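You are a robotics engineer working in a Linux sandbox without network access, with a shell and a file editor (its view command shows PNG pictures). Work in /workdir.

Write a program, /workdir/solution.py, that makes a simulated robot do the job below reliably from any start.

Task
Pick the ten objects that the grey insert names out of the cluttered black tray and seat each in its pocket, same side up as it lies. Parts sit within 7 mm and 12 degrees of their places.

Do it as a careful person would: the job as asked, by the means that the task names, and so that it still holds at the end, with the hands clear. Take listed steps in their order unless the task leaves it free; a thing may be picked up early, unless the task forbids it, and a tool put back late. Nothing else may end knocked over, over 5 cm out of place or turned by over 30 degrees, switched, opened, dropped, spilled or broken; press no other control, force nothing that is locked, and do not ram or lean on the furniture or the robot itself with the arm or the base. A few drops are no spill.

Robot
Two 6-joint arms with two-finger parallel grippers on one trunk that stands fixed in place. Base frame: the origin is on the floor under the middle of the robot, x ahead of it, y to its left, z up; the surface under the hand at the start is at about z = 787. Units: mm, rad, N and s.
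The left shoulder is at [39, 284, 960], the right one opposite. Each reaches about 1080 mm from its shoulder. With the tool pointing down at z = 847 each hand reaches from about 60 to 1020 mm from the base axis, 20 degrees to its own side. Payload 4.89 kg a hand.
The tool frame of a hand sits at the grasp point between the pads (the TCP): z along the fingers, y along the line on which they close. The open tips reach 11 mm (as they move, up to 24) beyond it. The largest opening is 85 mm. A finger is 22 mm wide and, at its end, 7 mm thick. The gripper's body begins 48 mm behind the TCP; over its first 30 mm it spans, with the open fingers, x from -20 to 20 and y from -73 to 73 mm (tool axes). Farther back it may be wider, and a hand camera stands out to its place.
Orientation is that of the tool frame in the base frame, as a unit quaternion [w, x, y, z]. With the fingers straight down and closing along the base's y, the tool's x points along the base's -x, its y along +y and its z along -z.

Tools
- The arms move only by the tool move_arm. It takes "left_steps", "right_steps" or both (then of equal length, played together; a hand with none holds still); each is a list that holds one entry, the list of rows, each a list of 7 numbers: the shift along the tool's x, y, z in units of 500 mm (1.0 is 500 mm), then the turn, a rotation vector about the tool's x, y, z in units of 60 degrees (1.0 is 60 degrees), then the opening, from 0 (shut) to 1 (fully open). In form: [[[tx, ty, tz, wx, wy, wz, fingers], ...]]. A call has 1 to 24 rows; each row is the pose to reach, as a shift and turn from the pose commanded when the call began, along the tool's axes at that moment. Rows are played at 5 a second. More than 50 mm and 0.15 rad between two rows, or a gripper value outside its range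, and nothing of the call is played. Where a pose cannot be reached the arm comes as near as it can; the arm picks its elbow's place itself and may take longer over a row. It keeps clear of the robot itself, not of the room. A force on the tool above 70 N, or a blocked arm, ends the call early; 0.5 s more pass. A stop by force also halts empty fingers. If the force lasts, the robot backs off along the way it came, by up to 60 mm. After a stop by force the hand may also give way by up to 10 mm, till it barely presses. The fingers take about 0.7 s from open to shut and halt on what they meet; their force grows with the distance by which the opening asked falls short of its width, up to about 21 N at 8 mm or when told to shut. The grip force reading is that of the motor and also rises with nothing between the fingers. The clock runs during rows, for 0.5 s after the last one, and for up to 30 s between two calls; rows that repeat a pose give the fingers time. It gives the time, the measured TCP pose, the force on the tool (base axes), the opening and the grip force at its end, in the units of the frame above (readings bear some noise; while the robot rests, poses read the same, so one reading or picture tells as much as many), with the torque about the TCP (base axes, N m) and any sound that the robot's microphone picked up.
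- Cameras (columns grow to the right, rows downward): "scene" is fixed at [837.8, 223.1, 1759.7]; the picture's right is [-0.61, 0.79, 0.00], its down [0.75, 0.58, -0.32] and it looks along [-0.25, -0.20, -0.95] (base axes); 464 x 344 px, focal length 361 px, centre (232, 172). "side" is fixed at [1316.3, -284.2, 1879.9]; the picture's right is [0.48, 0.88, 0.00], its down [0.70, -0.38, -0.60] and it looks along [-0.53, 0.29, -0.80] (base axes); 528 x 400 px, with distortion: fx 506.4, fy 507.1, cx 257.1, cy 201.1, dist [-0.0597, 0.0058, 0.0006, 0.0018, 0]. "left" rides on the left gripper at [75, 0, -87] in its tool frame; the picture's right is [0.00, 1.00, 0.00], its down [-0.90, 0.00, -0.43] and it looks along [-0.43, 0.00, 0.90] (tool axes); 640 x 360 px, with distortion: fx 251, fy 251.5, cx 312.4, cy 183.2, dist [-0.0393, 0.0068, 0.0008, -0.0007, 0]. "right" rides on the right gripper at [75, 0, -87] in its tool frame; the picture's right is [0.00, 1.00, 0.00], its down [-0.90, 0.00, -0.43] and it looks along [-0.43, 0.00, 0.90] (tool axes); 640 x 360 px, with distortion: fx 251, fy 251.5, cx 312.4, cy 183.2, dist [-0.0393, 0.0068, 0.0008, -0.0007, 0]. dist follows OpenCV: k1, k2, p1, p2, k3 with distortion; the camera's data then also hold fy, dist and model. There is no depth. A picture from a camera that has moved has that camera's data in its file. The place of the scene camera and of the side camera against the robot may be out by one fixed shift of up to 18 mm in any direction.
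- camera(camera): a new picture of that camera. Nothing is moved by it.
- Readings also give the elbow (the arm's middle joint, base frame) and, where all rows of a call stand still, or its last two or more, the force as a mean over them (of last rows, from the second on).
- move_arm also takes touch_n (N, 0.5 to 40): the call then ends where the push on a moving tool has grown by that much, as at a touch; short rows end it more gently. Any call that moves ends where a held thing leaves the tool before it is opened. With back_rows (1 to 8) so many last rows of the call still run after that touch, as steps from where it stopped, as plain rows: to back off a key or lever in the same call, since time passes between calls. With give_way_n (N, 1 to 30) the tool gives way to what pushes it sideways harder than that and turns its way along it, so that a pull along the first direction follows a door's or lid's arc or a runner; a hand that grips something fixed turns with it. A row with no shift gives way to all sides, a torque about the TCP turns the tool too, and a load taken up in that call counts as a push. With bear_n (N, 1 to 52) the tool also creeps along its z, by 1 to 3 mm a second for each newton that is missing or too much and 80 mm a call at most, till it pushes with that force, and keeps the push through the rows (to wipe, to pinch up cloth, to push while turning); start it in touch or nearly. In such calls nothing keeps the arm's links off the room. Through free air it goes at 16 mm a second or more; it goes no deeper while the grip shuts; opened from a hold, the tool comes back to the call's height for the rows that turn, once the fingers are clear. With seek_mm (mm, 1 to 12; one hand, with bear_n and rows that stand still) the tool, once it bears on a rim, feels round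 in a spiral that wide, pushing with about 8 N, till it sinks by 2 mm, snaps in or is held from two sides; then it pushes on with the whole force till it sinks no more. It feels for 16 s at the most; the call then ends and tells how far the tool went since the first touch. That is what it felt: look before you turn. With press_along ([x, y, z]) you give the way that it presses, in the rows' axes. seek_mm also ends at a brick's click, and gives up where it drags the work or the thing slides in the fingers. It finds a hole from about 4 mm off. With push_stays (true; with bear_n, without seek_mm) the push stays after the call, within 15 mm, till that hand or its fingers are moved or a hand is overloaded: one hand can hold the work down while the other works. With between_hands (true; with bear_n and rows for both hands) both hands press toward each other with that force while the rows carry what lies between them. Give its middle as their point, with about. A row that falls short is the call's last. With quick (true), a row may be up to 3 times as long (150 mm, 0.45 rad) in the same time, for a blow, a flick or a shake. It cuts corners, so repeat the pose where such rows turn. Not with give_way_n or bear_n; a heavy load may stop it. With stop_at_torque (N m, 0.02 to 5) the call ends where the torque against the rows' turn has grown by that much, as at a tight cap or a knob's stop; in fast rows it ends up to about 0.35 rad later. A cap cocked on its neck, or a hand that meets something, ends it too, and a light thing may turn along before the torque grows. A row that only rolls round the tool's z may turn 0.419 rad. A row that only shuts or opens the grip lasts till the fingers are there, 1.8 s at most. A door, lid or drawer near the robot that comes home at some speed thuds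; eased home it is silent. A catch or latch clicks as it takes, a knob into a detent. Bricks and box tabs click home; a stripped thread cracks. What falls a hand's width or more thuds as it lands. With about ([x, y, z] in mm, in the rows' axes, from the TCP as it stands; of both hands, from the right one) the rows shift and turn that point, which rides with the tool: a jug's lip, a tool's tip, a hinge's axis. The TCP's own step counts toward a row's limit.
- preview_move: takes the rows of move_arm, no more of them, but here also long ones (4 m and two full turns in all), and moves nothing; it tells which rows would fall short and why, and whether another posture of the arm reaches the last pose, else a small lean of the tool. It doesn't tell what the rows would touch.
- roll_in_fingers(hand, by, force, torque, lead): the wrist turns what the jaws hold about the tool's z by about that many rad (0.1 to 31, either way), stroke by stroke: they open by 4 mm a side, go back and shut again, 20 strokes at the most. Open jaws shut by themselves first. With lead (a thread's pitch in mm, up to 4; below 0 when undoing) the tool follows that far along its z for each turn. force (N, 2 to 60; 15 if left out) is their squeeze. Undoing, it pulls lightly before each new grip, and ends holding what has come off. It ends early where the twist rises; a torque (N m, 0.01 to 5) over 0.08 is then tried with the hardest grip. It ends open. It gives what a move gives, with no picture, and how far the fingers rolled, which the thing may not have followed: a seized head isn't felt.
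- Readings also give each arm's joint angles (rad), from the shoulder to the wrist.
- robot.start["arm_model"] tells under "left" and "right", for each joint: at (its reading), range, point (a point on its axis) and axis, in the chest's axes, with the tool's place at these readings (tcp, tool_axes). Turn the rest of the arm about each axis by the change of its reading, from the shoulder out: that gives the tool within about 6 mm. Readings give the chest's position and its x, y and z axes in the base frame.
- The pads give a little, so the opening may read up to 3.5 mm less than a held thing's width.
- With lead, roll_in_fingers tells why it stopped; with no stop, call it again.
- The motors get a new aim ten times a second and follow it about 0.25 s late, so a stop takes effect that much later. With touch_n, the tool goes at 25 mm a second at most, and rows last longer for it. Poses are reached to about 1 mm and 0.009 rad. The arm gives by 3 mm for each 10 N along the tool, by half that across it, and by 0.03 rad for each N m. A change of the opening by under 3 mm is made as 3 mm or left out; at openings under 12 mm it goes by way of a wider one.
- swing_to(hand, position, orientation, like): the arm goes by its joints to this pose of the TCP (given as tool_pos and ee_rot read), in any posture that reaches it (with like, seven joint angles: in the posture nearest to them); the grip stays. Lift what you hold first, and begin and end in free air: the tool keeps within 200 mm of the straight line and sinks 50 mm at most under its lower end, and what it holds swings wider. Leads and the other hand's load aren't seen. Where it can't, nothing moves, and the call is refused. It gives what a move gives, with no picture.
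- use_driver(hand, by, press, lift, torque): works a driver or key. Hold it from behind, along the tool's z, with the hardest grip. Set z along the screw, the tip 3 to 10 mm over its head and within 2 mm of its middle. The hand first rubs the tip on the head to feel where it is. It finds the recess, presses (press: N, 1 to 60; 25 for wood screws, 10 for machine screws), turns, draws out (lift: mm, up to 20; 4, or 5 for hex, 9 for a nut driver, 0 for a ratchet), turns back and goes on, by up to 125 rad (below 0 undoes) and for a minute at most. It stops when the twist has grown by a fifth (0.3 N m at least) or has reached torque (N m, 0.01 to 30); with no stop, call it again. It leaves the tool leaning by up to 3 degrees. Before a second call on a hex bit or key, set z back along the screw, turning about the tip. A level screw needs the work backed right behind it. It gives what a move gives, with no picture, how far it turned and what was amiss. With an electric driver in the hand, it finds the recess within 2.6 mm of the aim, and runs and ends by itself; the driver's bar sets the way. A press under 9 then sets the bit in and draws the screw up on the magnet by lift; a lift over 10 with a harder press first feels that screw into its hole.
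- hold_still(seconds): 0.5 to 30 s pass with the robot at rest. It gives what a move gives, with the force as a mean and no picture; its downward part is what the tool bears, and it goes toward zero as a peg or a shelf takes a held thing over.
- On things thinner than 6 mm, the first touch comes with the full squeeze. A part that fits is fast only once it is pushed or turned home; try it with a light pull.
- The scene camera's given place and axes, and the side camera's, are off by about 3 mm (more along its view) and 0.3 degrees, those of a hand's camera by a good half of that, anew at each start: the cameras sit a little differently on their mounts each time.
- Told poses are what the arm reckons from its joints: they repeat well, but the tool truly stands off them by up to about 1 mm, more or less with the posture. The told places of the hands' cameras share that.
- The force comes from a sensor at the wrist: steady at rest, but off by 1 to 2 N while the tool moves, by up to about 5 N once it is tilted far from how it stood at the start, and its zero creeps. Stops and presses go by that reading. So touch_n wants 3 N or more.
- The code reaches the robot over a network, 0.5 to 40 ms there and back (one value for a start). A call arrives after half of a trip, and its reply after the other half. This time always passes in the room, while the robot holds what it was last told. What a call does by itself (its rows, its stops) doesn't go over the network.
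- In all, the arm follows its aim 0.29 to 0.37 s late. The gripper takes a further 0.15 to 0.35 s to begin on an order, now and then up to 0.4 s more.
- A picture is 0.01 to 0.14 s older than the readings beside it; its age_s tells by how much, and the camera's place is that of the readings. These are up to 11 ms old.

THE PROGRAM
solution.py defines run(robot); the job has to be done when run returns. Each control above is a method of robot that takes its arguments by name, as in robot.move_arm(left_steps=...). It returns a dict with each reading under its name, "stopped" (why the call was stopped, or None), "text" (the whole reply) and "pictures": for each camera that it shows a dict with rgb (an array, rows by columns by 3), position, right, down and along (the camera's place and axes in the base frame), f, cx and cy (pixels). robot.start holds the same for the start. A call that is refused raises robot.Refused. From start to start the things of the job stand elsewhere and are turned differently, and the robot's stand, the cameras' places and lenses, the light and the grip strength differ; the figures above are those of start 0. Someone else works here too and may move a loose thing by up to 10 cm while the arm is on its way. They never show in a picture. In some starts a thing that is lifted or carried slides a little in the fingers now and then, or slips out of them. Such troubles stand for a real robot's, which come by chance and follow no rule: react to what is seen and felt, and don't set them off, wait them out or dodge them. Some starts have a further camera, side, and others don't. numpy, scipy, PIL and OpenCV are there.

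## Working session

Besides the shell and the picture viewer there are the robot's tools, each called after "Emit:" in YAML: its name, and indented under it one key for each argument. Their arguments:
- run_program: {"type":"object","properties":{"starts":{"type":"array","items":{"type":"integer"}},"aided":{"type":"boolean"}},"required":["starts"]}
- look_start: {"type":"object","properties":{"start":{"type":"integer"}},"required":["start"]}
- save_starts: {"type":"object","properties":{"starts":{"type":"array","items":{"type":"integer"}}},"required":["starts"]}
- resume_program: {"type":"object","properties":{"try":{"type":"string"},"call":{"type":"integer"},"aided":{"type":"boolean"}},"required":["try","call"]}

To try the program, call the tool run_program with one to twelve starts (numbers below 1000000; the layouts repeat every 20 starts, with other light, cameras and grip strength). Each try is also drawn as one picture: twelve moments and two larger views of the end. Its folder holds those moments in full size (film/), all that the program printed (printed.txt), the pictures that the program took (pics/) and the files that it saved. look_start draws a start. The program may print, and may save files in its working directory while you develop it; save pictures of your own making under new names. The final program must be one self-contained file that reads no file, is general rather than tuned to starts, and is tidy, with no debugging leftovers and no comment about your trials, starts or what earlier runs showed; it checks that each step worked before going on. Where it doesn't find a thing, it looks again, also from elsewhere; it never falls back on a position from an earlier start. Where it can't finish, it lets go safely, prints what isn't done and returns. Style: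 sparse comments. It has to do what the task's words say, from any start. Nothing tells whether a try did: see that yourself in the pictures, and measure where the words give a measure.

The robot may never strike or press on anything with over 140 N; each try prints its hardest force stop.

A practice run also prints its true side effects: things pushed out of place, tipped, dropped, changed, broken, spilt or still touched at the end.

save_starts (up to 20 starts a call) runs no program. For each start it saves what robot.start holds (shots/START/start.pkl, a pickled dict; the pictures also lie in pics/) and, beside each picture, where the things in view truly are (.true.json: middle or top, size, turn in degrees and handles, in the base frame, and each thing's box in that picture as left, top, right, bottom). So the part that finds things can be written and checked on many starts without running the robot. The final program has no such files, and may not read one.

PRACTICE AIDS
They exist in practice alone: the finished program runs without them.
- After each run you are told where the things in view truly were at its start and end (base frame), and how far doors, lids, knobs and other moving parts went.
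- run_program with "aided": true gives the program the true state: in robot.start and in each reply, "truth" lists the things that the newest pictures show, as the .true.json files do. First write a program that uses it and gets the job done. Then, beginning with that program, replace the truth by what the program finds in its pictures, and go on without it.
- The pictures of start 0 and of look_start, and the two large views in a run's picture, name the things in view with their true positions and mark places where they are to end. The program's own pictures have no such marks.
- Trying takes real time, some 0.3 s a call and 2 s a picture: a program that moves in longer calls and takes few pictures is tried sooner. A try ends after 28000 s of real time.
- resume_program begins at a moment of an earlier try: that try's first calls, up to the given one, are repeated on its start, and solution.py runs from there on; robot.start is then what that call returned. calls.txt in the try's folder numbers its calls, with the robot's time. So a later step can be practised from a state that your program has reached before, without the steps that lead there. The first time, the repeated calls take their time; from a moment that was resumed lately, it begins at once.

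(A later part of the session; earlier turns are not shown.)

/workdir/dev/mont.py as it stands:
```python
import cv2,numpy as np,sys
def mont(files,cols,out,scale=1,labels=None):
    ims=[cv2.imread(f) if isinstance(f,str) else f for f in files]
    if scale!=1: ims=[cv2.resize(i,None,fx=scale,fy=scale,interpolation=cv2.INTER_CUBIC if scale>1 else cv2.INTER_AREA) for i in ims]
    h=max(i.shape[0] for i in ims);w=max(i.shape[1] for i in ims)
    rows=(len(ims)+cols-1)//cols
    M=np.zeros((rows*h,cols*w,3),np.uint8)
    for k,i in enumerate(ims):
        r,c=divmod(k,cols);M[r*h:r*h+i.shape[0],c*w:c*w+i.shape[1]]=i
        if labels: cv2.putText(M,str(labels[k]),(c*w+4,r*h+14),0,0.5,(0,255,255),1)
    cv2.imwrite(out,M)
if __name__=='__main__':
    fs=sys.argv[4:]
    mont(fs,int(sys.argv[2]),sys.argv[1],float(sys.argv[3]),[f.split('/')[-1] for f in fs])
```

View /workdir/view/a.png

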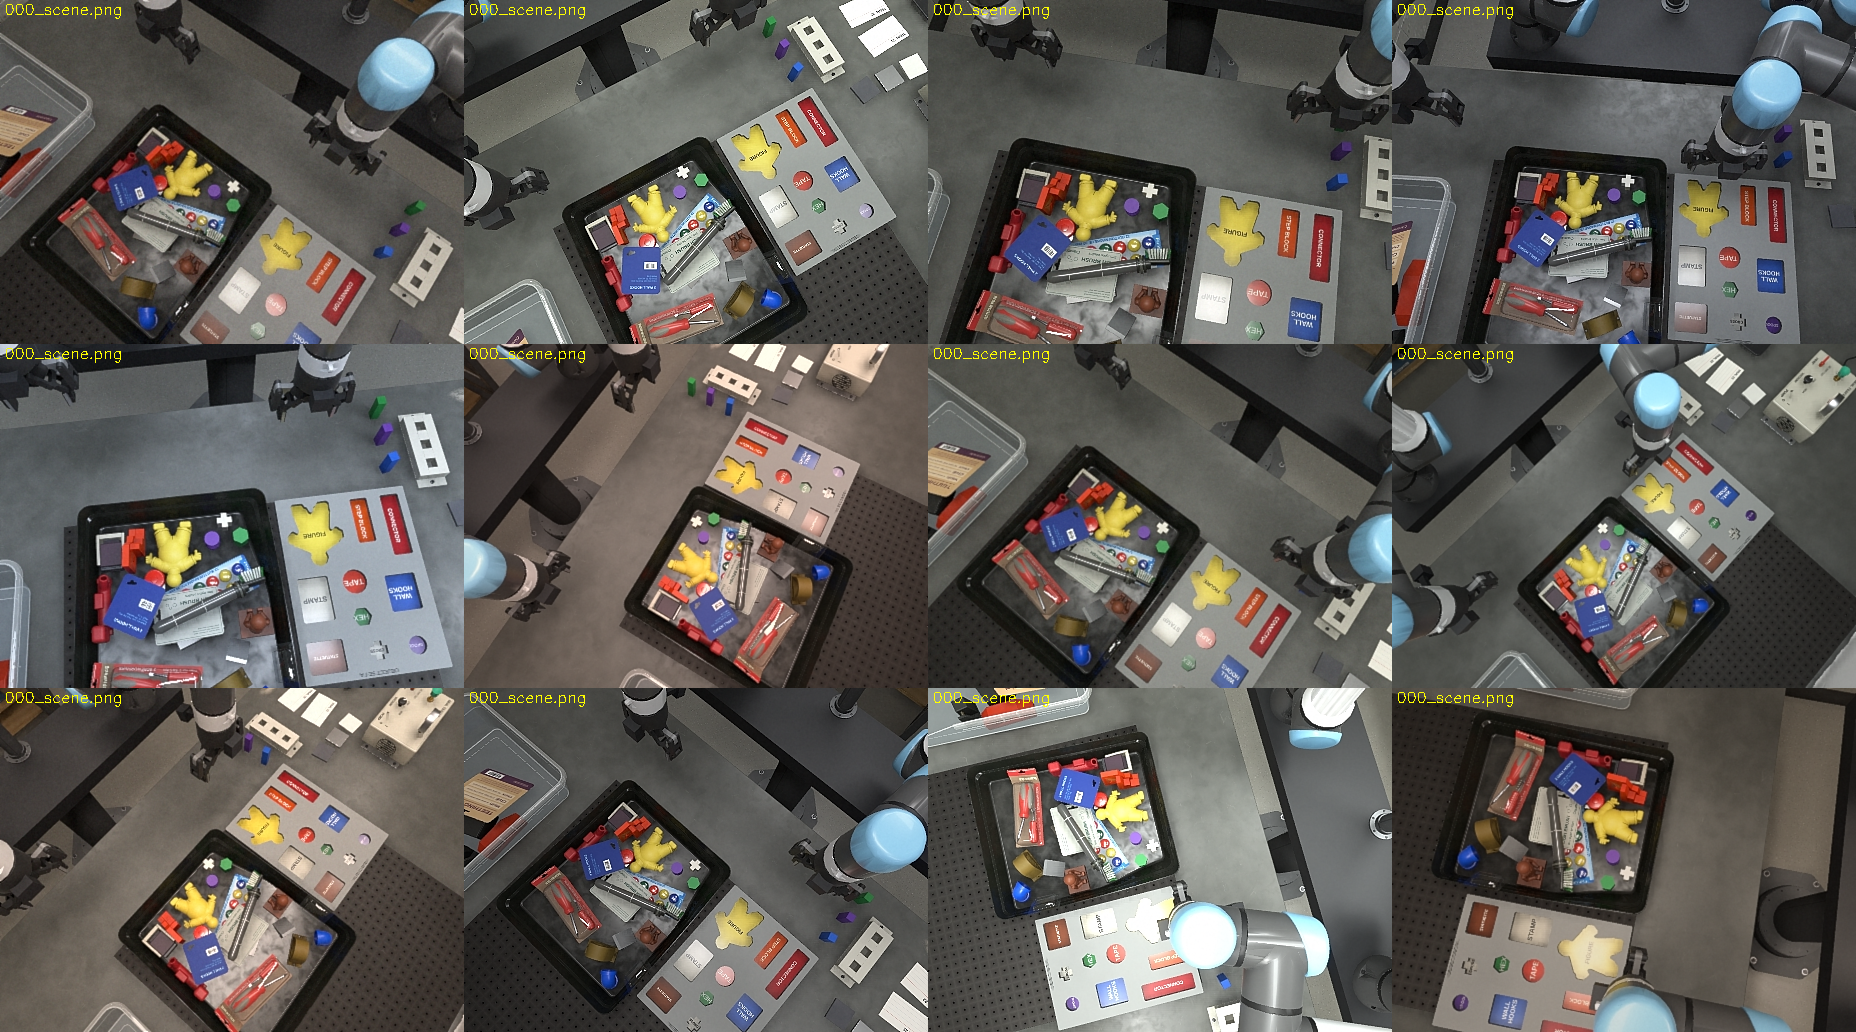

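View /workdir/view/b.png

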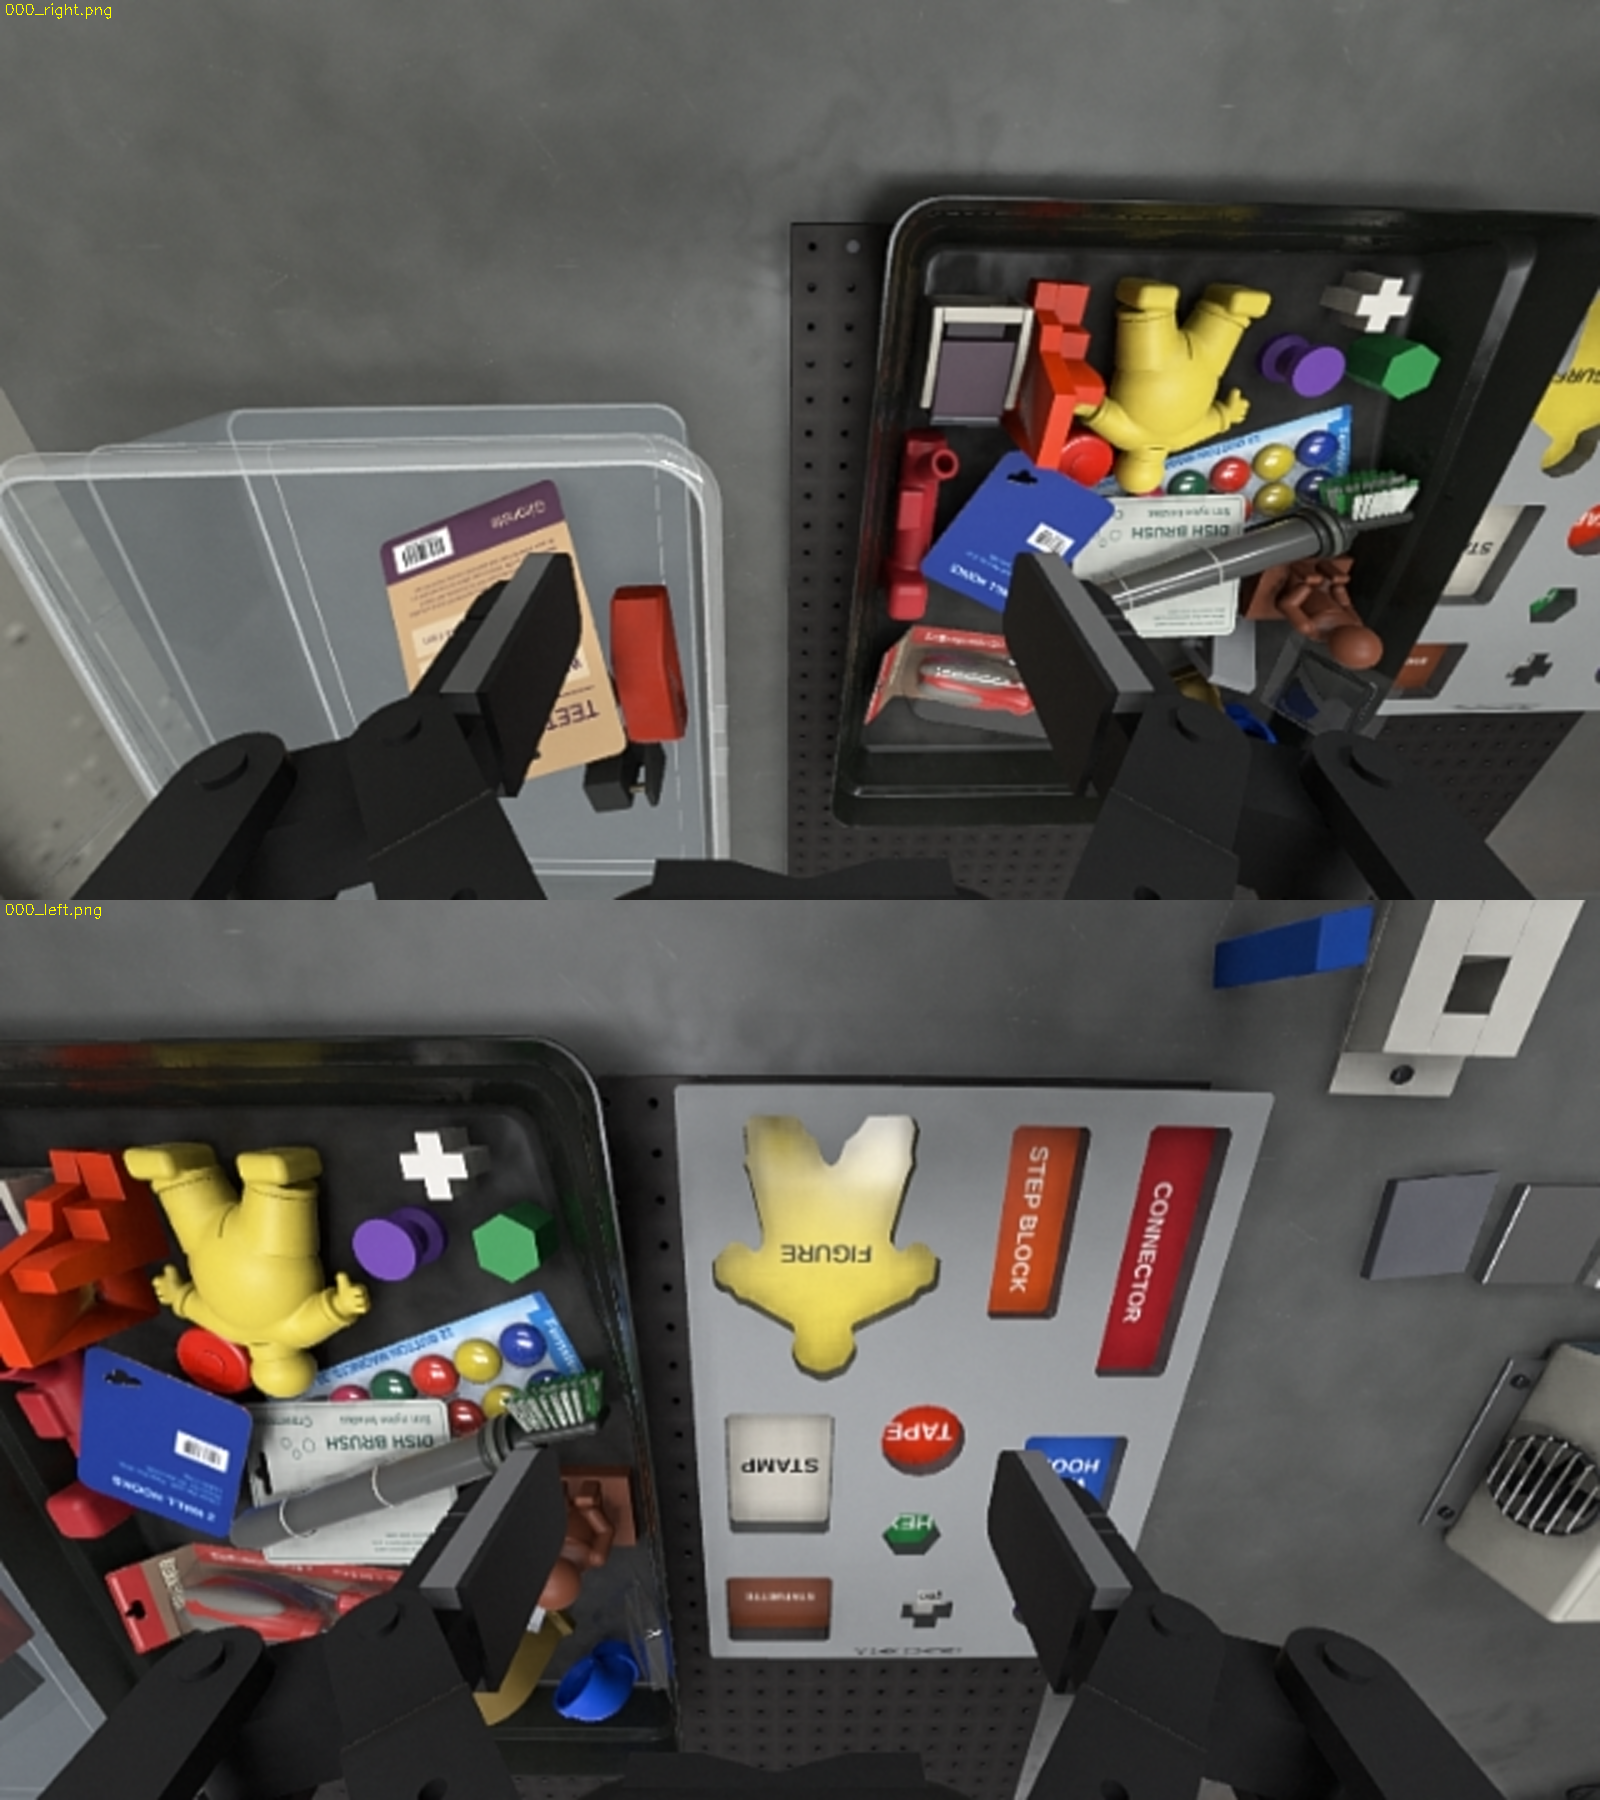

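```bash
cd /workdir; python3 -c "
import pickle,numpy as np
for s in range(20):
    d=pickle.load(open(f'shots/{s}/start.pkl','rb'))
    print(s,d['chest position'],d['chest axes'][0],d['left_tool_pos'],d['right_tool_pos'],d['left_ee_rot'],d['arm_model']['left']['point'][0],[(c,p['rgb'].shape[:2],p['f']) for c,p in d['pictures'].items()], d['pictures']['left'].get('dist'),d['pictures']['left'].get('model'))
"

```

```text
0 [0.0, -0.2, 959.9] [1.0, -0.0002, 0.0] [518.3, 213.4, 1099.6] [525.8, -193.4, 1104.0] [0.0, 0.0, 1.0, 0.0] [60.0, 420.0, 0.0] [('scene', (344, 464), 360.7), ('right', (360, 640), 251.0), ('left', (360, 640), 251.0), ('side', (400, 528), 506.4)] [-0.0393  0.0068  0.0008 -0.0007  0.    ] radial
1 [-0.1, 0.1, 960.1] [1.0, -0.0002, 0.0] [527.6, 189.6, 1125.8] [631.7, -296.7, 1120.7] [0.0, 0.0, 1.0, 0.0] [60.0, 420.0, 0.0] [('scene', (344, 464), 375.0), ('right', (360, 640), 251.0), ('left', (360, 640), 251.0), ('side', (400, 528), 476.6)] [-0.0393  0.0068  0.0008 -0.0007  0.    ] radial
2 [0.0, 0.1, 960.1] [1.0, -0.0002, 0.0] [605.7, 284.5, 1064.6] [571.0, -257.8, 1042.0] [0.0, 0.0, 1.0, 0.0] [60.0, 420.0, 0.0] [('scene', (344, 464), 443.5), ('right', (360, 640), 251.0), ('left', (360, 640), 251.0), ('side', (400, 528), 397.6)] [-0.0393  0.0068  0.0008 -0.0007  0.    ] radial
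3 [0.1, 0.1, 960.0] [1.0, 0.0, 0.0] [555.7, 71.6, 1061.2] [526.5, -468.6, 1120.6] [0.0, 0.0, 1.0, 0.0] [60.0, 420.0, 0.0] [('scene', (344, 464), 379.4), ('right', (360, 640), 251.0), ('left', (360, 640), 251.0), ('side', (400, 528), 506.4)] [-0.0393  0.0068  0.0008 -0.0007  0.    ] radial
4 [-0.0, 0.0, 960.2] [1.0, -0.0002, 0.0] [555.8, 73.5, 1043.0] [534.1, -382.5, 1133.3] [0.001, 0.001, 1.0, 0.001] [60.0, 420.0, 0.0] [('scene', (344, 464), 439.9), ('right', (360, 640), 251.0), ('left', (360, 640), 251.0), ('side', (400, 528), 506.4)] [-0.0393  0.0068  0.0008 -0.0007  0.    ] radial
5 [0.0, -0.0, 960.2] [1.0, -0.0002, 0.0] [515.6, 219.6, 1134.8] [562.1, -241.0, 1040.1] [-0.001, 0.0, 1.0, 0.0] [60.0, 420.0, 0.0] [('scene', (344, 464), 328.0), ('right', (360, 640), 251.0), ('left', (360, 640), 251.0), ('side', (400, 528), 465.6)] [-0.0393  0.0068  0.0008 -0.0007  0.    ] radial
6 [-0.0, 0.1, 960.1] [1.0, 0.0, 0.0] [639.9, 290.0, 1089.6] [515.7, -305.4, 1045.9] [0.0, -0.001, 1.0, -0.001] [60.0, 420.0, 0.0] [('scene', (344, 464), 354.5), ('right', (360, 640), 251.0), ('left', (360, 640), 251.0), ('side', (400, 528), 369.6)] [-0.0393  0.0068  0.0008 -0.0007  0.    ] radial
7 [-0.0, -0.2, 960.2] [1.0, 0.0, 0.0] [610.3, 92.8, 1052.9] [578.1, -408.9, 1119.3] [0.0, 0.0, 1.0, 0.0] [60.0, 420.0, 0.0] [('scene', (344, 464), 307.4), ('right', (360, 640), 251.0), ('left', (360, 640), 251.0), ('side', (400, 528), 400.9)] [-0.0393  0.0068  0.0008 -0.0007  0.    ] radial
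8 [0.1, 0.0, 960.2] [1.0, -0.0002, 0.0] [608.3, 242.9, 1109.5] [526.9, -188.8, 1124.3] [0.0, 0.0, 1.0, 0.0] [60.0, 420.0, 0.0] [('scene', (344, 464), 327.0), ('right', (360, 640), 251.0), ('left', (360, 640), 251.0), ('side', (400, 528), 402.7)] [-0.0393  0.0068  0.0008 -0.0007  0.    ] radial
9 [-0.2, -0.0, 959.9] [1.0, -0.0002, 0.0] [511.4, 230.3, 1081.0] [516.2, -217.9, 1087.4] [0.001, 0.0, 1.0, 0.0] [60.0, 420.0, 0.0] [('scene', (344, 464), 341.5), ('right', (360, 640), 251.0), ('left', (360, 640), 251.0), ('side', (400, 528), 392.5)] [-0.0393  0.0068  0.0008 -0.0007  0.    ] radial
10 [-0.0, 0.2, 959.9] [1.0, -0.0002, 0.0] [552.9, 91.3, 1090.2] [598.1, -478.0, 1148.4] [0.0, 0.0, 1.0, 0.0] [60.0, 420.0, 0.0] [('scene', (344, 464), 350.8), ('right', (360, 640), 251.0), ('left', (360, 640), 251.0), ('side', (400, 528), 431.6)] [-0.0393  0.0068  0.0008 -0.0007  0.    ] radial
11 [0.0, 0.2, 960.0] [1.0, -0.0002, 0.0] [629.2, 283.7, 1104.0] [609.3, -326.7, 1137.2] [0.0, 0.0, 1.0, 0.0] [60.0, 420.0, 0.0] [('scene', (344, 464), 406.6), ('right', (360, 640), 251.0), ('left', (360, 640), 251.0), ('side', (400, 528), 431.5)] [-0.0393  0.0068  0.0008 -0.0007  0.    ] radial
12 [0.2, -0.0, 960.0] [1.0, -0.0002, 0.0] [594.9, 193.7, 1096.8] [529.6, -182.4, 1097.0] [-0.001, 0.0, 1.0, 0.0] [60.0, 420.0, 0.0] [('scene', (344, 464), 352.8), ('right', (360, 640), 251.0), ('left', (360, 640), 251.0), ('side', (400, 528), 431.3)] [-0.0393  0.0068  0.0008 -0.0007  0.    ] radial
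13 [-0.0, 0.0, 960.0] [1.0, -0.0002, 0.0] [550.9, 103.3, 1106.8] [509.2, -384.2, 1048.0] [0.001, 0.0, 1.0, 0.0] [60.0, 420.0, 0.0] [('scene', (344, 464), 467.6), ('right', (360, 640), 251.0), ('left', (360, 640), 251.0), ('side', (400, 528), 506.4)] [-0.0393  0.0068  0.0008 -0.0007  0.    ] radial
14 [0.1, -0.1, 959.9] [1.0, -0.0002, 0.0] [503.9, 245.2, 1125.1] [598.6, -234.1, 1106.1] [0.0, 0.0, 1.0, 0.0] [60.0, 420.0, 0.0] [('scene', (344, 464), 430.8), ('right', (360, 640), 251.0), ('left', (360, 640), 251.0), ('side', (400, 528), 380.4)] [-0.0393  0.0068  0.0008 -0.0007  0.    ] radial
15 [0.0, -0.0, 960.3] [1.0, -0.0002, 0.0] [544.3, 136.7, 1052.7] [567.9, -307.6, 1137.9] [-0.001, -0.001, 1.0, 0.0] [60.0, 420.0, 0.0] [('scene', (344, 464), 462.3), ('right', (360, 640), 251.0), ('left', (360, 640), 251.0), ('side', (400, 528), 467.9)] [-0.0393  0.0068  0.0008 -0.0007  0.    ] radial
16 [0.0, 0.0, 959.9] [1.0, 0.0, 0.0] [581.5, 166.6, 1142.9] [493.2, -424.7, 1073.0] [0.0, 0.0, 1.0, 0.0] [60.0, 420.0, 0.0] [('scene', (344, 464), 422.0), ('right', (360, 640), 251.0), ('left', (360, 640), 251.0), ('side', (400, 528), 506.4)] [-0.0393  0.0068  0.0008 -0.0007  0.    ] radial
17 [0.1, 0.0, 960.0] [1.0, -0.0002, 0.0] [598.9, 190.5, 1102.0] [531.5, -178.2, 1107.7] [0.0, 0.0, 1.0, 0.0] [60.0, 420.0, 0.0] [('scene', (344, 464), 374.0), ('right', (360, 640), 251.0), ('left', (360, 640), 251.0), ('side', (400, 528), 472.1)] [-0.0393  0.0068  0.0008 -0.0007  0.    ] radial
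18 [-0.2, 0.1, 960.0] [1.0, 0.0, 0.0] [605.1, 325.6, 1091.4] [527.0, -189.8, 1140.8] [0.001, 0.0, 1.0, -0.001] [60.0, 420.0, 0.0] [('scene', (344, 464), 464.6), ('right', (360, 640), 251.0), ('left', (360, 640), 251.0), ('side', (400, 528), 400.2)] [-0.0393  0.0068  0.0008 -0.0007  0.    ] radial
19 [0.1, -0.0, 959.9] [1.0, -0.0002, 0.0] [636.9, 217.8, 1054.0] [638.2, -209.9, 1062.2] [-0.001, 0.0, 1.0, 0.0] [60.0, 420.0, 0.0] [('scene', (344, 464), 470.3), ('right', (360, 640), 251.0), ('left', (360, 640), 251.0), ('side', (400, 528), 399.0)] [-0.0393  0.0068  0.0008 -0.0007  0.    ] radial
```

Emit:
look_start:
  start: 3

```text
clock: 0.0
left_tool_pos: [555.7, 71.6, 1061.2]
left_ee_rot: [0.0, 0.0, 1.0, 0.0]
left_wrist_force: [0.0, 0.0, 0.0]
left_ft_torque: [0.0, 0.0, 0.0]
left_gripper_width: 85.3
left_grip_force: 0.1
left_joint angles: [0.389, 0.25, 0.0, 1.497, 1.747, 1.571, 0.389]
left_elbow: [154.0, 374.0, 1372.0]
right_tool_pos: [526.5, -468.6, 1120.6]
right_ee_rot: [0.0, 0.0, 1.0, 0.0]
right_wrist_force: [0.0, 0.0, 0.0]
right_ft_torque: [0.0, 0.0, 0.0]
right_gripper_width: 85.3
right_grip_force: 0.1
right_joint angles: [-0.394, -0.099, 0.0, 1.723, 1.623, 1.571, -0.393]
right_elbow: [24.0, -396.9, 1383.0]
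chest position: [0.1, 0.1, 960.0]
chest axes: [[1.0, 0.0, 0.0], [0.0, 1.0, 0.0], [0.0, 0.0, 1.0]]
pictures: runs/002_start3/pics/000_scene.png, runs/002_start3/pics/000_right.png, runs/002_start3/pics/000_left.png, runs/002_start3/pics/000_side.png
```

```bash
cd /workdir; python3 dev/mont.py view/b.png 1 2 runs/002_start3/pics/000_left.png runs/002_start3/pics/000_side.png; ls runs runs/*
```

```text
runs:
002_start3

runs/002_start3:
pics
```

View /workdir/view/b.png

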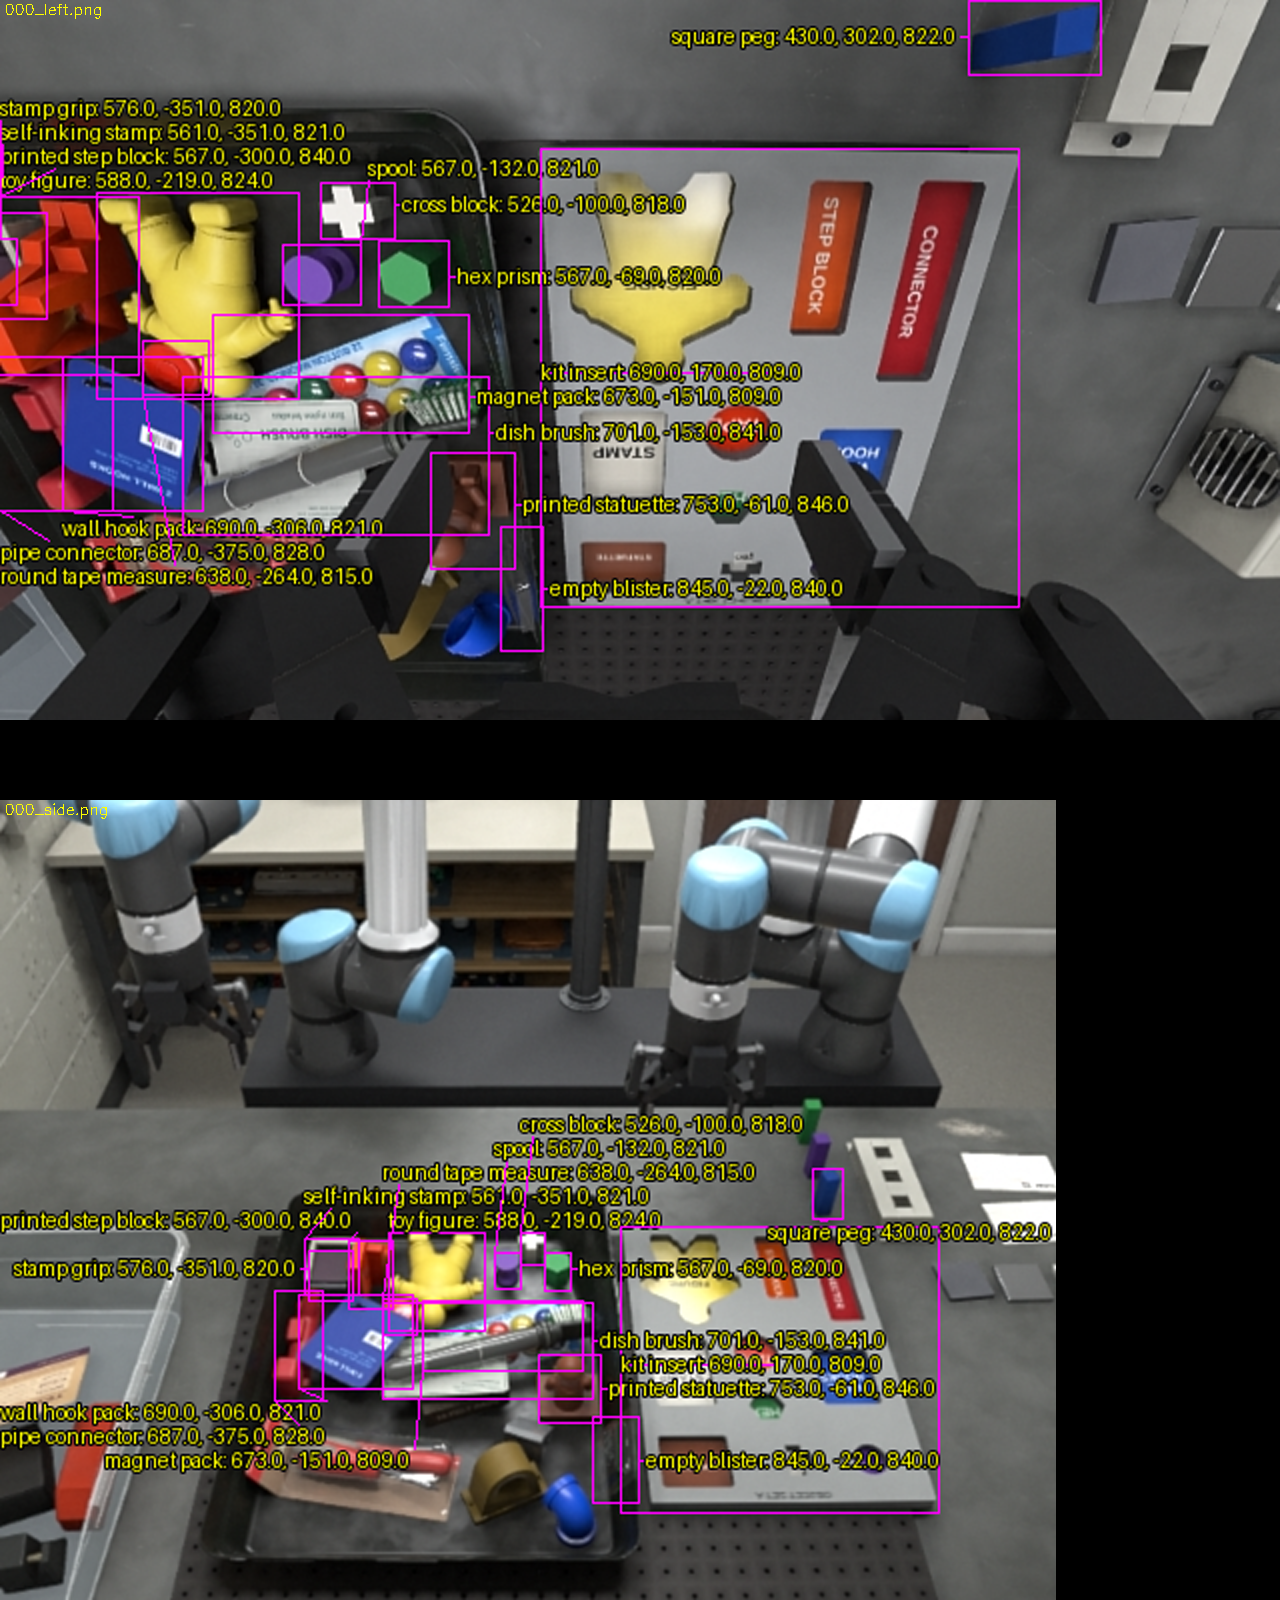

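```bash
cd /workdir; cat > dev/base0.py <<'E'
import numpy as np, pickle, time, os
from scipy.spatial.transform import Rotation as Rot
DOWN=np.diag([-1.,1,-1])
def rz(d): return Rot.from_euler('z',d,degrees=True).as_matrix()
def ry(d): return Rot.from_euler('y',d,degrees=True).as_matrix()
def rx(d): return Rot.from_euler('x',d,degrees=True).as_matrix()
class B:
    def __init__(s,robot):
        s.r=robot; s.last=robot.start; s.n=0; s.open={h:min(1,robot.start[h+'_gripper_width']/85) for h in('left','right')}
    def pose(s,h):
        w,x,y,z=s.last[h+'_ee_rot']
        return np.array(s.last[h+'_tool_pos'],float),Rot.from_quat([x,y,z,w]).as_matrix()
    def move(s,h,p,R,op=None,step=45,**kw):
        if op is not None: s.open[h]=op/85
        while True:
            p0,R0=s.pose(h)
            d=R0.T@(np.array(p,float)-p0); w=Rot.from_matrix(R0.T@R).as_rotvec()
            n=int(np.ceil(max(np.linalg.norm(d)/step,np.linalg.norm(w)/0.13,1)))
            rows=[[*(d*k/n/500),*(w*k/n/(np.pi/3)),s.open[h]] for k in range(1,min(n,24)+1)]
            t=time.time()
            s.last=s.r.move_arm(**{h+'_steps':[[[float(v) for v in r] for r in rows]]},**kw)
            p1,R1=s.pose(h)
            print(h,'move',n,np.round(p1-p,1),np.round(np.degrees(Rot.from_matrix(R1@R.T).as_rotvec()),2),s.last['stopped'],list(s.last.get('pictures',{})),s.last[h+'_gripper_width'],s.last[h+'_wrist_force'],s.last['clock'],round(time.time()-t,2))
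            if n<=24 or s.last['stopped']: return s.last
    def snap(s,h,tag=''):
        t=time.time()
        r=s.r.camera(camera=h)
        pickle.dump(r,open(f'snap_{s.n:03d}_{tag}.pkl','wb')); s.n+=1
        print('snap',s.n-1,tag,round(time.time()-t,2))
        return r
    def look(s,h,target,dist,R,tag='',off=12):
        # the target lies 'off' degrees from the tool's z in the picture
        ray=R@np.array([-np.sin(np.radians(off)),0,np.cos(np.radians(off))])
        cam=np.array(target)-dist*ray
        p=cam-R@np.array([75,0,-87.])
        assert p[2]>900,p
        s.move(h,p,R); return s.snap(h,tag)
E
cat dev/base0.py > solution.py; cat >> solution.py <<'E'
def run(robot):
    b=B(robot)
    print(os.getcwd())
    print(robot.start.keys()); print(robot.start.get('truth'))
    I=np.array([690,170,819.])
    r=b.look('left',I,330,DOWN,'ins')
    print(b.last['text']); print({k:v for k,v in b.last.items() if k not in('pictures','truth')}); print(r['text']); print(r.keys())
    for dx,dy in[(-110,-70),(-110,80),(0,0),(110,80),(110,-70)]:
        b.look('left',I+[dx,dy,0],190,DOWN,'ins')
    b.look('left',I+[100,0,0],200,rz(80)@DOWN,'ins')
    b.look('left',I+[100,0,0],200,rz(-80)@DOWN,'ins')
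    b.look('left',I+[100,0,0],200,rz(-140)@DOWN,'ins')
    b.look('left',[753,-61,840],190,rz(-90)@DOWN,'stat')
    b.look('left',[753,-61,840],190,DOWN,'stat')
    b.look('left',[550,-100,830],180,DOWN,'small')
    b.move('left',[500,300,1100],DOWN)
    b.look('right',[650,-220,830],330,DOWN,'tray')
    b.look('right',[588,-219,830],190,DOWN,'fig')
    b.look('right',[565,-325,830],190,DOWN,'step')
    b.look('right',[690,-340,830],190,DOWN,'conn')
    b.look('right',[690,-340,830],190,rz(90)@DOWN,'conn')
    b.look('right',[690,-340,830],190,rz(-90)@DOWN,'conn')
E
```

```text
(no output)
```

Emit:
run_program:
  starts: [3]
  aided: true

```text
start 3: the program ran to its end; ended at 44 s after 38 calls; force stops 0; side effects: none; picture: runs/003_start3/film.png
truly, at the start (base frame, mm): toy figure middle [588.0, -219.0, 824.0], turned -93.0 degrees; printed step block middle [567.0, -300.0, 840.0], turned -94.0 degrees; wall hook pack middle [690.0, -306.0, 821.0], turned -119.0 degrees; pipe connector middle [687.0, -375.0, 828.0], turned -90.0 degrees; self-inking stamp middle [561.0, -351.0, 821.0], turned 89.0 degrees; round tape measure middle [638.0, -264.0, 815.0], turned -90.0 degrees; hex prism middle [567.0, -69.0, 820.0], turned 0.0 degrees; spool middle [567.0, -132.0, 821.0], turned -90.0 degrees; cross block middle [526.0, -100.0, 818.0], turned -90.0 degrees; printed statuette middle [753.0, -61.0, 846.0], turned -90.0 degrees; kit insert middle [690.0, 170.0, 809.0], turned -90.0 degrees; stamp grip middle [576.0, -351.0, 820.0], slid to -0.0 (shut 0.0, open 11.0); dish brush middle [701.0, -153.0, 841.0], turned -71.0 degrees; square peg middle [430.0, 302.0, 822.0], turned -78.0 degrees; magnet pack middle [673.0, -151.0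, 809.0], turned -70.0 degrees; empty blister middle [845.0, -22.0, 840.0], turned -90.0 degrees
truly, at the end (base frame, mm): toy figure middle [588.0, -219.0, 824.0], turned -93.0 degrees; printed step block middle [567.0, -300.0, 840.0], turned -94.0 degrees; wall hook pack middle [690.0, -306.0, 821.0], turned -119.0 degrees; pipe connector middle [687.0, -375.0, 828.0], turned -90.0 degrees; self-inking stamp middle [561.0, -351.0, 821.0], turned 89.0 degrees; round tape measure middle [638.0, -264.0, 815.0], turned -90.0 degrees; hex prism middle [567.0, -69.0, 820.0], turned 0.0 degrees; spool middle [567.0, -132.0, 821.0], turned -90.0 degrees; cross block middle [526.0, -100.0, 818.0], turned -90.0 degrees; printed statuette middle [753.0, -61.0, 846.0], turned -90.0 degrees; stamp grip middle [576.0, -351.0, 820.0], slid to -0.0 (shut 0.0, open 11.0); picking tray middle [720.0, -214.0, 831.0], turned -90.0 degrees; screwdriver pack middle [847.0, -292.0, 828.0], turned -99.0 degrees; felt pad box middle [753.0, -181.0, 817.0], turned -71.0 degrees; dish brush middle [701.0, -153.0, 841.0], turned -71.0 degrees; magnet pack middle [673.0, -151.0, 809.0], turned -70.0 degrees
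truly, parts that move: stamp grip slides from 0 (shut) to 11 (open) mm: -0 at the start, -0 to -0 on the way, -0 at the end
: [526.6, -468.5, 1120.6], 'right_ee_rot': [0.0, 0.0, 1.0, 0.0], 'right_wrist_force': [0.0, -0.3, 0.1], 'right_ft_torque': [0.03, 0.0, 0.0], 'right_gripper_width': 85.3, 'right_grip_force': 0.1, 'right_joint angles': [-0.394, -0.099, 0.0, 1.723, 1.623, 1.571, -0.393], 'right_elbow': [24.0, -396.9, 1383.0], "left joints allow a turn about the tool's z of": [3.142, -2.793], 'chest position': [0.2, 0.1, 960.0], 'chest axes': [[1.0, 0.0, 0.0], [0.0, 1.0, 0.0], [0.0, 0.0, 1.0]]}
taken
dict_keys(['stopped', 'text', 'taken', 'truth', 'pictures'])
left move 4 [-0.4  0.1 -0.5] [0.11 0.   0.  ] None [] 85.3 [-0.2, 0.1, 0.1] 3.1 1.74
snap 1 ins 1.46
left move 4 [0.1 0.2 0.3] [-0.23  0.    0.  ] None [] 85.3 [0.0, 0.4, 0.2] 4.7 1.55
snap 2 ins 1.12
left move 4 [-0.1 -0.5 -0.3] [ 0.23 -0.11  0.  ] None [] 85.3 [-0.2, 0.0, 0.1] 6.2 1.7
snap 3 ins 1.89
left move 4 [0.3 0.  0.8] [0. 0. 0.] None [] 85.3 [-0.3, 0.0, 0.4] 7.8 1.35
snap 4 ins 1.15
left move 4 [0.1 0.2 0.2] [ 0.23 -0.11  0.  ] None [] 85.3 [-0.3, 0.3, 0.0] 9.4 1.64
snap 5 ins 1.17
left move 11 [-0.  -0.1 -1.2] [-0.1  -0.24  0.02] None [] 85.3 [-0.1, -0.2, 0.5] 12.3 2.54
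snap 6 ins 1.59
left move 22 [-0.1 -0.2  0.6] [-0.01  0.16 -0.18] None [] 85.3 [-0.1, 0.8, 0.0] 17.5 4.71
snap 7 ins 1.65
left move 9 [0.1 0.5 0.2] [0.11 0.04 0.13] None [] 85.3 [0.0, 0.0, 0.1] 20.1 2.13
snap 8 ins 1.31
left move 7 [-0.1 -0.5  0.7] [-0.32 -0.    0.08] None [] 85.3 [-0.2, -0.3, -0.4] 22.2 2.33
snap 9 stat 1.36
left move 13 [0.5 0.3 0.7] [-0.11  0.   -0.23] None [] 85.3 [-0.4, -0.2, 0.2] 25.6 3.22
snap 10 stat 2.35
left move 5 [-0.8 -0.2 -0.6] [ 0.34 -0.23  0.34] None [] 85.3 [0.1, 0.1, 0.4] 27.4 1.97
snap 11 small 1.33
left move 10 [ 2.4 -0.3 -0.5] [-0.23  0.34 -0.34] None [] 85.3 [-0.1, 0.1, 0.2] 30.1 2.44
right move 7 [-0.2  0.6 -0.5] [-0.11  0.11  0.  ] None [] 85.3 [0.8, -0.1, -0.4] 32.3 1.89
snap 12 tray 1.53
right move 4 [ 0.7 -0.6 -0.6] [0.   0.11 0.  ] None [] 85.3 [0.1, 0.4, -0.2] 33.8 1.69
snap 13 fig 1.27
right move 3 [-0.1 -0.4  0.3] [ 0.23 -0.11  0.  ] None [] 85.3 [1.1, 0.6, -0.5] 35.2 1.46
snap 14 step 1.18
right move 3 [0.4 0.7 0.6] [0.   0.23 0.  ] None [] 85.3 [0.1, 0.8, -0.1] 36.6 1.28
snap 15 conn 1.42
right move 13 [-0.6 -0.1 -0.2] [-0.08 -0.41  0.16] None [] 85.3 [0.6, -0.2, 0.0] 39.9 3.3
snap 16 conn 1.98
right move 25 [ 0.  40.2 -0.2] [  0.18  -0.37 -99.06] None [] 85.3 [0.6, -0.2, 0.4] 43.1 3.39
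right move 14 [-0.3 40.8 -0.3] [  0.18  -0.37 -98.95] None [] 85.3 [1.0, 0.3, 0.0] 44.0 1.0
snap 17 conn 1.75
```

```bash
cd /workdir; ls runs/003_start3 runs/003_start3/pics | head -80; head -c 6000 runs/003_start3/printed.txt
```

```text
runs/003_start3:
calls.txt
film
film.png
pics
printed.txt
snap_000_ins.pkl
snap_001_ins.pkl
snap_002_ins.pkl
snap_003_ins.pkl
snap_004_ins.pkl
snap_005_ins.pkl
snap_006_ins.pkl
snap_007_ins.pkl
snap_008_ins.pkl
snap_009_stat.pkl
snap_010_stat.pkl
snap_011_small.pkl
snap_012_tray.pkl
snap_013_fig.pkl
snap_014_step.pkl
snap_015_conn.pkl
snap_016_conn.pkl
snap_017_conn.pkl
solution.py

runs/003_start3/pics:
000_left.json
000_left.png
000_right.json
000_right.png
000_scene.json
000_scene.png
000_side.json
000_side.png
002_left.json
002_left.png
004_left.json
004_left.png
006_left.json
006_left.png
009_left.json
009_left.png
011_left.json
011_left.png
013_left.json
013_left.png
016_left.json
016_left.png
019_left.json
019_left.png
021_left.json
021_left.png
023_left.json
023_left.png
026_left.json
026_left.png
028_left.json
028_left.png
032_right.json
032_right.png
034_right.json
034_right.png
036_right.json
036_right.png
038_right.json
038_right.png
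041_right.json
041_right.png
044_right.json
044_right.png
/workdir/runs/003_start3
dict_keys(['stopped', 'text', 'clock', 'left_tool_pos', 'left_ee_rot', 'left_wrist_force', 'left_ft_torque', 'left_gripper_width', 'left_grip_force', 'left_joint angles', 'left_elbow', 'right_tool_pos', 'right_ee_rot', 'right_wrist_force', 'right_ft_torque', 'right_gripper_width', 'right_grip_force', 'right_joint angles', 'right_elbow', 'chest position', 'chest axes', 'truth', 'pictures', 'arm_model'])
[{'name': 'toy figure', 'centre': [588.0, -219.0, 824.0], 'size': [119.0, 143.0, 42.0], 'yaw': -93.0, 'tilt': 0, 'foot_top_z': [803.0, 844.0]}, {'name': 'printed step block', 'centre': [567.0, -300.0, 840.0], 'size': [33.0, 98.0, 75.0], 'yaw': -94.0, 'tilt': 0, 'foot_top_z': [803.0, 878.0]}, {'name': 'wall hook pack', 'centre': [690.0, -306.0, 821.0], 'size': [92.0, 110.0, 36.0], 'yaw': -119.0, 'tilt': 0, 'foot_top_z': [803.0, 838.0]}, {'name': 'pipe connector', 'centre': [687.0, -375.0, 828.0], 'size': [36.0, 136.0, 49.0], 'yaw': -90.0, 'tilt': 0, 'foot_top_z': [803.0, 852.0]}, {'name': 'self-inking stamp', 'centre': [561.0, -351.0, 821.0], 'size': [60.0, 36.0, 66.0], 'yaw': 89.0, 'tilt': 92, 'foot_top_z': [802.0, 840.0]}, {'name': 'round tape measure', 'centre': [638.0, -264.0, 815.0], 'size': [45.0, 45.0, 24.0], 'yaw': -90.0, 'tilt': 0, 'foot_top_z': [803.0, 827.0]}, {'name': 'hex prism', 'centre': [567.0, -69.0, 820.0], 'size': [36.0, 31.0, 34.0], 'yaw': 0.0, 'tilt': 0, 'foot_top_z': [803.0, 837.0]}, {'name': 'spool', 'centre': [567.0, -132.0, 821.0], 'size': [32.0, 32.0, 36.0], 'yaw': -90.0, 'tilt': 0, 'foot_top_z': [803.0, 839.0]}, {'name': 'cross block', 'centre': [526.0, -100.0, 818.0], 'size': [32.0, 32.0, 30.0], 'yaw': -90.0, 'tilt': 0, 'foot_top_z': [803.0, 833.0]}, {'name': 'printed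 statuette', 'centre': [753.0, -61.0, 846.0], 'size': [69.0, 57.0, 87.0], 'yaw': -90.0, 'tilt': 0, 'foot_top_z': [803.0, 890.0]}, {'name': 'kit insert', 'centre': [690.0, 170.0, 809.0], 'size': [300.0, 400.0, 19.0], 'yaw': -90.0, 'tilt': 0, 'foot_top_z': [800.0, 819.0]}, {'name': 'stamp grip', 'centre': [576.0, -351.0, 820.0], 'handles': [[607.0, -352.0, 819.0]], 'moves': 'slides', 'axis': [-1.0, 0.01, 0.04], 'now': -0.0, 'shut_open': [0.0, 11.0]}, {'name': 'dish brush', 'centre': [701.0, -153.0, 841.0], 'size': [262.0, 141.0, 38.0], 'yaw': -71.0, 'tilt': 16, 'foot_top_z': [796.0, 886.0]}, {'name': 'square peg', 'centre': [430.0, 302.0, 822.0], 'size': [21.0, 21.0, 70.0], 'yaw': -78.0, 'tilt': 0, 'foot_top_z': [787.0, 857.0]}, {'name': 'magnet pack', 'centre': [673.0, -151.0, 809.0], 'size': [203.0, 78.0, 12.0], 'yaw': -70.0, 'tilt': 0, 'foot_top_z': [803.0, 815.0]}, {'name': 'empty blister', 'centre': [845.0, -22.0, 840.0], 'size': [13.0, 85.0, 78.0], 'yaw': -90.0, 'tilt': 31, 'foot_top_z': [803.0, 876.0]}]
left move 4 [ 0.3  0.4 -0.4] [-0.11  0.23  0.  ] None [] 85.3 [-0.4, 0.2, 0.3] 1.5 1.4
snap 0 ins 1.46
clock: 1.5
left_tool_pos: [696.7, 170.4, 1054.4]
left_ee_rot: [-0.002, 0.0, 1.0, -0.001]
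left_wrist_force: [-0.4, 0.2, 0.3]
left_ft_torque: [-0.02, -0.07, 0.0]
left_gripper_width: 85.3
left_grip_force: 0.1
left_joint angles: [0.176, 0.442, 0.0, 1.25, 1.689, 1.569, 0.176]
left_elbow: [237.9, 381.0, 1344.1]
right_tool_pos: [526.6, -468.5, 1120.6]
right_ee_rot: [0.0, 0.0, 1.0, 0.0]
right_wrist_force: [0.0, -0.3, 0.1]
right_ft_torque: [0.03, 0.0, 0.0]
right_gripper_width: 85.3
right_grip_force: 0.1
right_joint angles: [-0.394, -0.099, 0.0, 1.723, 1.623, 1.571, -0.393]
right_elbow: [24.0, -396.9, 1383.0]
left joints allow a turn about the tool's z of: [3.142, -2.793]
chest position: [0.2, 0.1, 960.0]
chest axes: [[1.0, 0.0, 0.0], [0.0, 1.0, 0.0], [0.0, 0.0, 1.0]]
{'stopped': None, 'text': "clock: 1.5\nleft_tool_pos: [696.7, 170.4, 1054.4]\nleft_ee_rot: [-0.002, 0.0, 1.0, -0.001]\nleft_wrist_force: [-0.4, 0.2, 0.3]\nleft_ft_torque: [-0.02, -0.07, 0.0]\nleft_gripper_width: 85.3\nleft_grip_force: 0.1\nleft_joint angles: [0.176, 0.442, 0.0, 1.25, 1.689, 1.569, 0.176]\nleft_elbow: [237.9, 381.0, 1344.1]\nright_tool_pos: [526.6, -468.5, 1120.6]\nright_ee_rot: [0.0, 0.0, 1.0, 0.0]\nright_wrist_force: [0.0, -0.3, 0.1]\nright_ft_torque: [0.03, 0.0, 0.0]\nright_gripper_width: 85.3\nright_grip_force: 0.1\nright_joint angles: [-0.394, -0.099, 0.0, 1.723, 1.623, 1.571, -0.393]\nright_elbow: [24.0, -396.9, 1383.0]\nleft joints allow a turn about the tool's z of: [3.142, -2.793]\nchest position: [0.2, 0.1, 960.0]\nchest axes: [[1.0, 0.0, 0.0], [0.0, 1.0, 0.0], [0.0, 0.0, 1.0]]", 'clock': 1.5, 'left_tool_pos': [696.7, 170.4, 1054.4], 'left_ee_rot': [-0.002, 0.0, 1.0, -0.001], 'left_wrist_force': [-0.4, 0.2, 0.3], 'left_ft_torque': [-0.02, -0.07, 0.0], 'left_gripper_width': 85.3, 'left_grip_force': 0.1, 'left_joint angles': [0.176, 0.442, 0.0, 1.25, 1.689, 1.569, 0.176], 'left_elbow':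 [237.9, 381.0, 1344.1], 'right_tool_pos': [526.6, -468.5, 1120.6], 'right_ee_rot': [0.0, 0.0, 1.0, 0.0], 'right_wrist_force': [0.0, -0.3, 0.1], 'right_ft_torque': [0.03, 0.0, 0.0], 'right_gripper_width': 85.3, 'right_grip_force': 0.1, 'right_joint angles': [-0.394, -0.099, 0.0, 1.723, 1.623, 1.571, -0.393], 'right_elbow': [24.0, -396.9, 1383.0], "left joints allow a turn about the tool's z of": [3.142, -2.793], 'chest position': [0.2, 0.1, 960.0], 'chest axes': [[1.0, 0.0, 0.0], [0.0, 1.0, 0.0], [0.0, 0.0, 1.0]]}
taken
dict_keys(['stopped', 'text', 'taken', 'truth', 'pictures'])
left move 4 [-0.4  0.1 -0.5] [0.11 0.   0.  ] None [] 85.3 [-0.2, 0.1, 0.1] 3.1 1.74
snap 1 ins 1.46
left move 4 [0.1 0.2 0.3] [-0.23  0.    0.  ] None [] 85.3 [0.0, 0.4, 0.2] 4.7 1.55
snap 2 ins 1.12
left move 4 [-0.1 -0.5 -0.3] [ 0.23 -0.11  0.  ] None [] 85.3 [-0.2, 0.0, 0.1] 6.2 1.7
snap 3 ins 1.89
left move 4 [0.3 0.  0.8] [0. 0. 0.] None [] 85.3 [-0.3, 0.0, 0.4] 7.8 1.35
snap 4 ins 1.15
left move 4 [0.1 0.2 0.2] [ 0.23 -0.11  0.  ] None [] 85.3 [-0.3, 0.3, 0.0] 9.4 1.64
snap 5 ins 1.17
left move 11 [-0.  -0.1 -1.2] [-0.1  -0.24  0.02] None [] 85.3 [-0.1, -0.2, 0.5] 12.3 2.54
snap 6 ins 1.59
left move 22 [-0.1 -0.2  0.6] [-0.01  0.1
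```

```bash
cd /workdir/runs/003_start3/pics; python3 ../../../dev/mont.py /workdir/view/a.png 2 1.5 002_left.png 004_left.png 006_left.png 011_left.png 013_left.png 016_left.png;  python3 ../../../dev/mont.py /workdir/view/b.png 2 1.5 023_left.png 026_left.png 028_left.png 032_right.png 034_right.png 036_right.png 038_right.png 041_right.png
```

```text
(no output)
```

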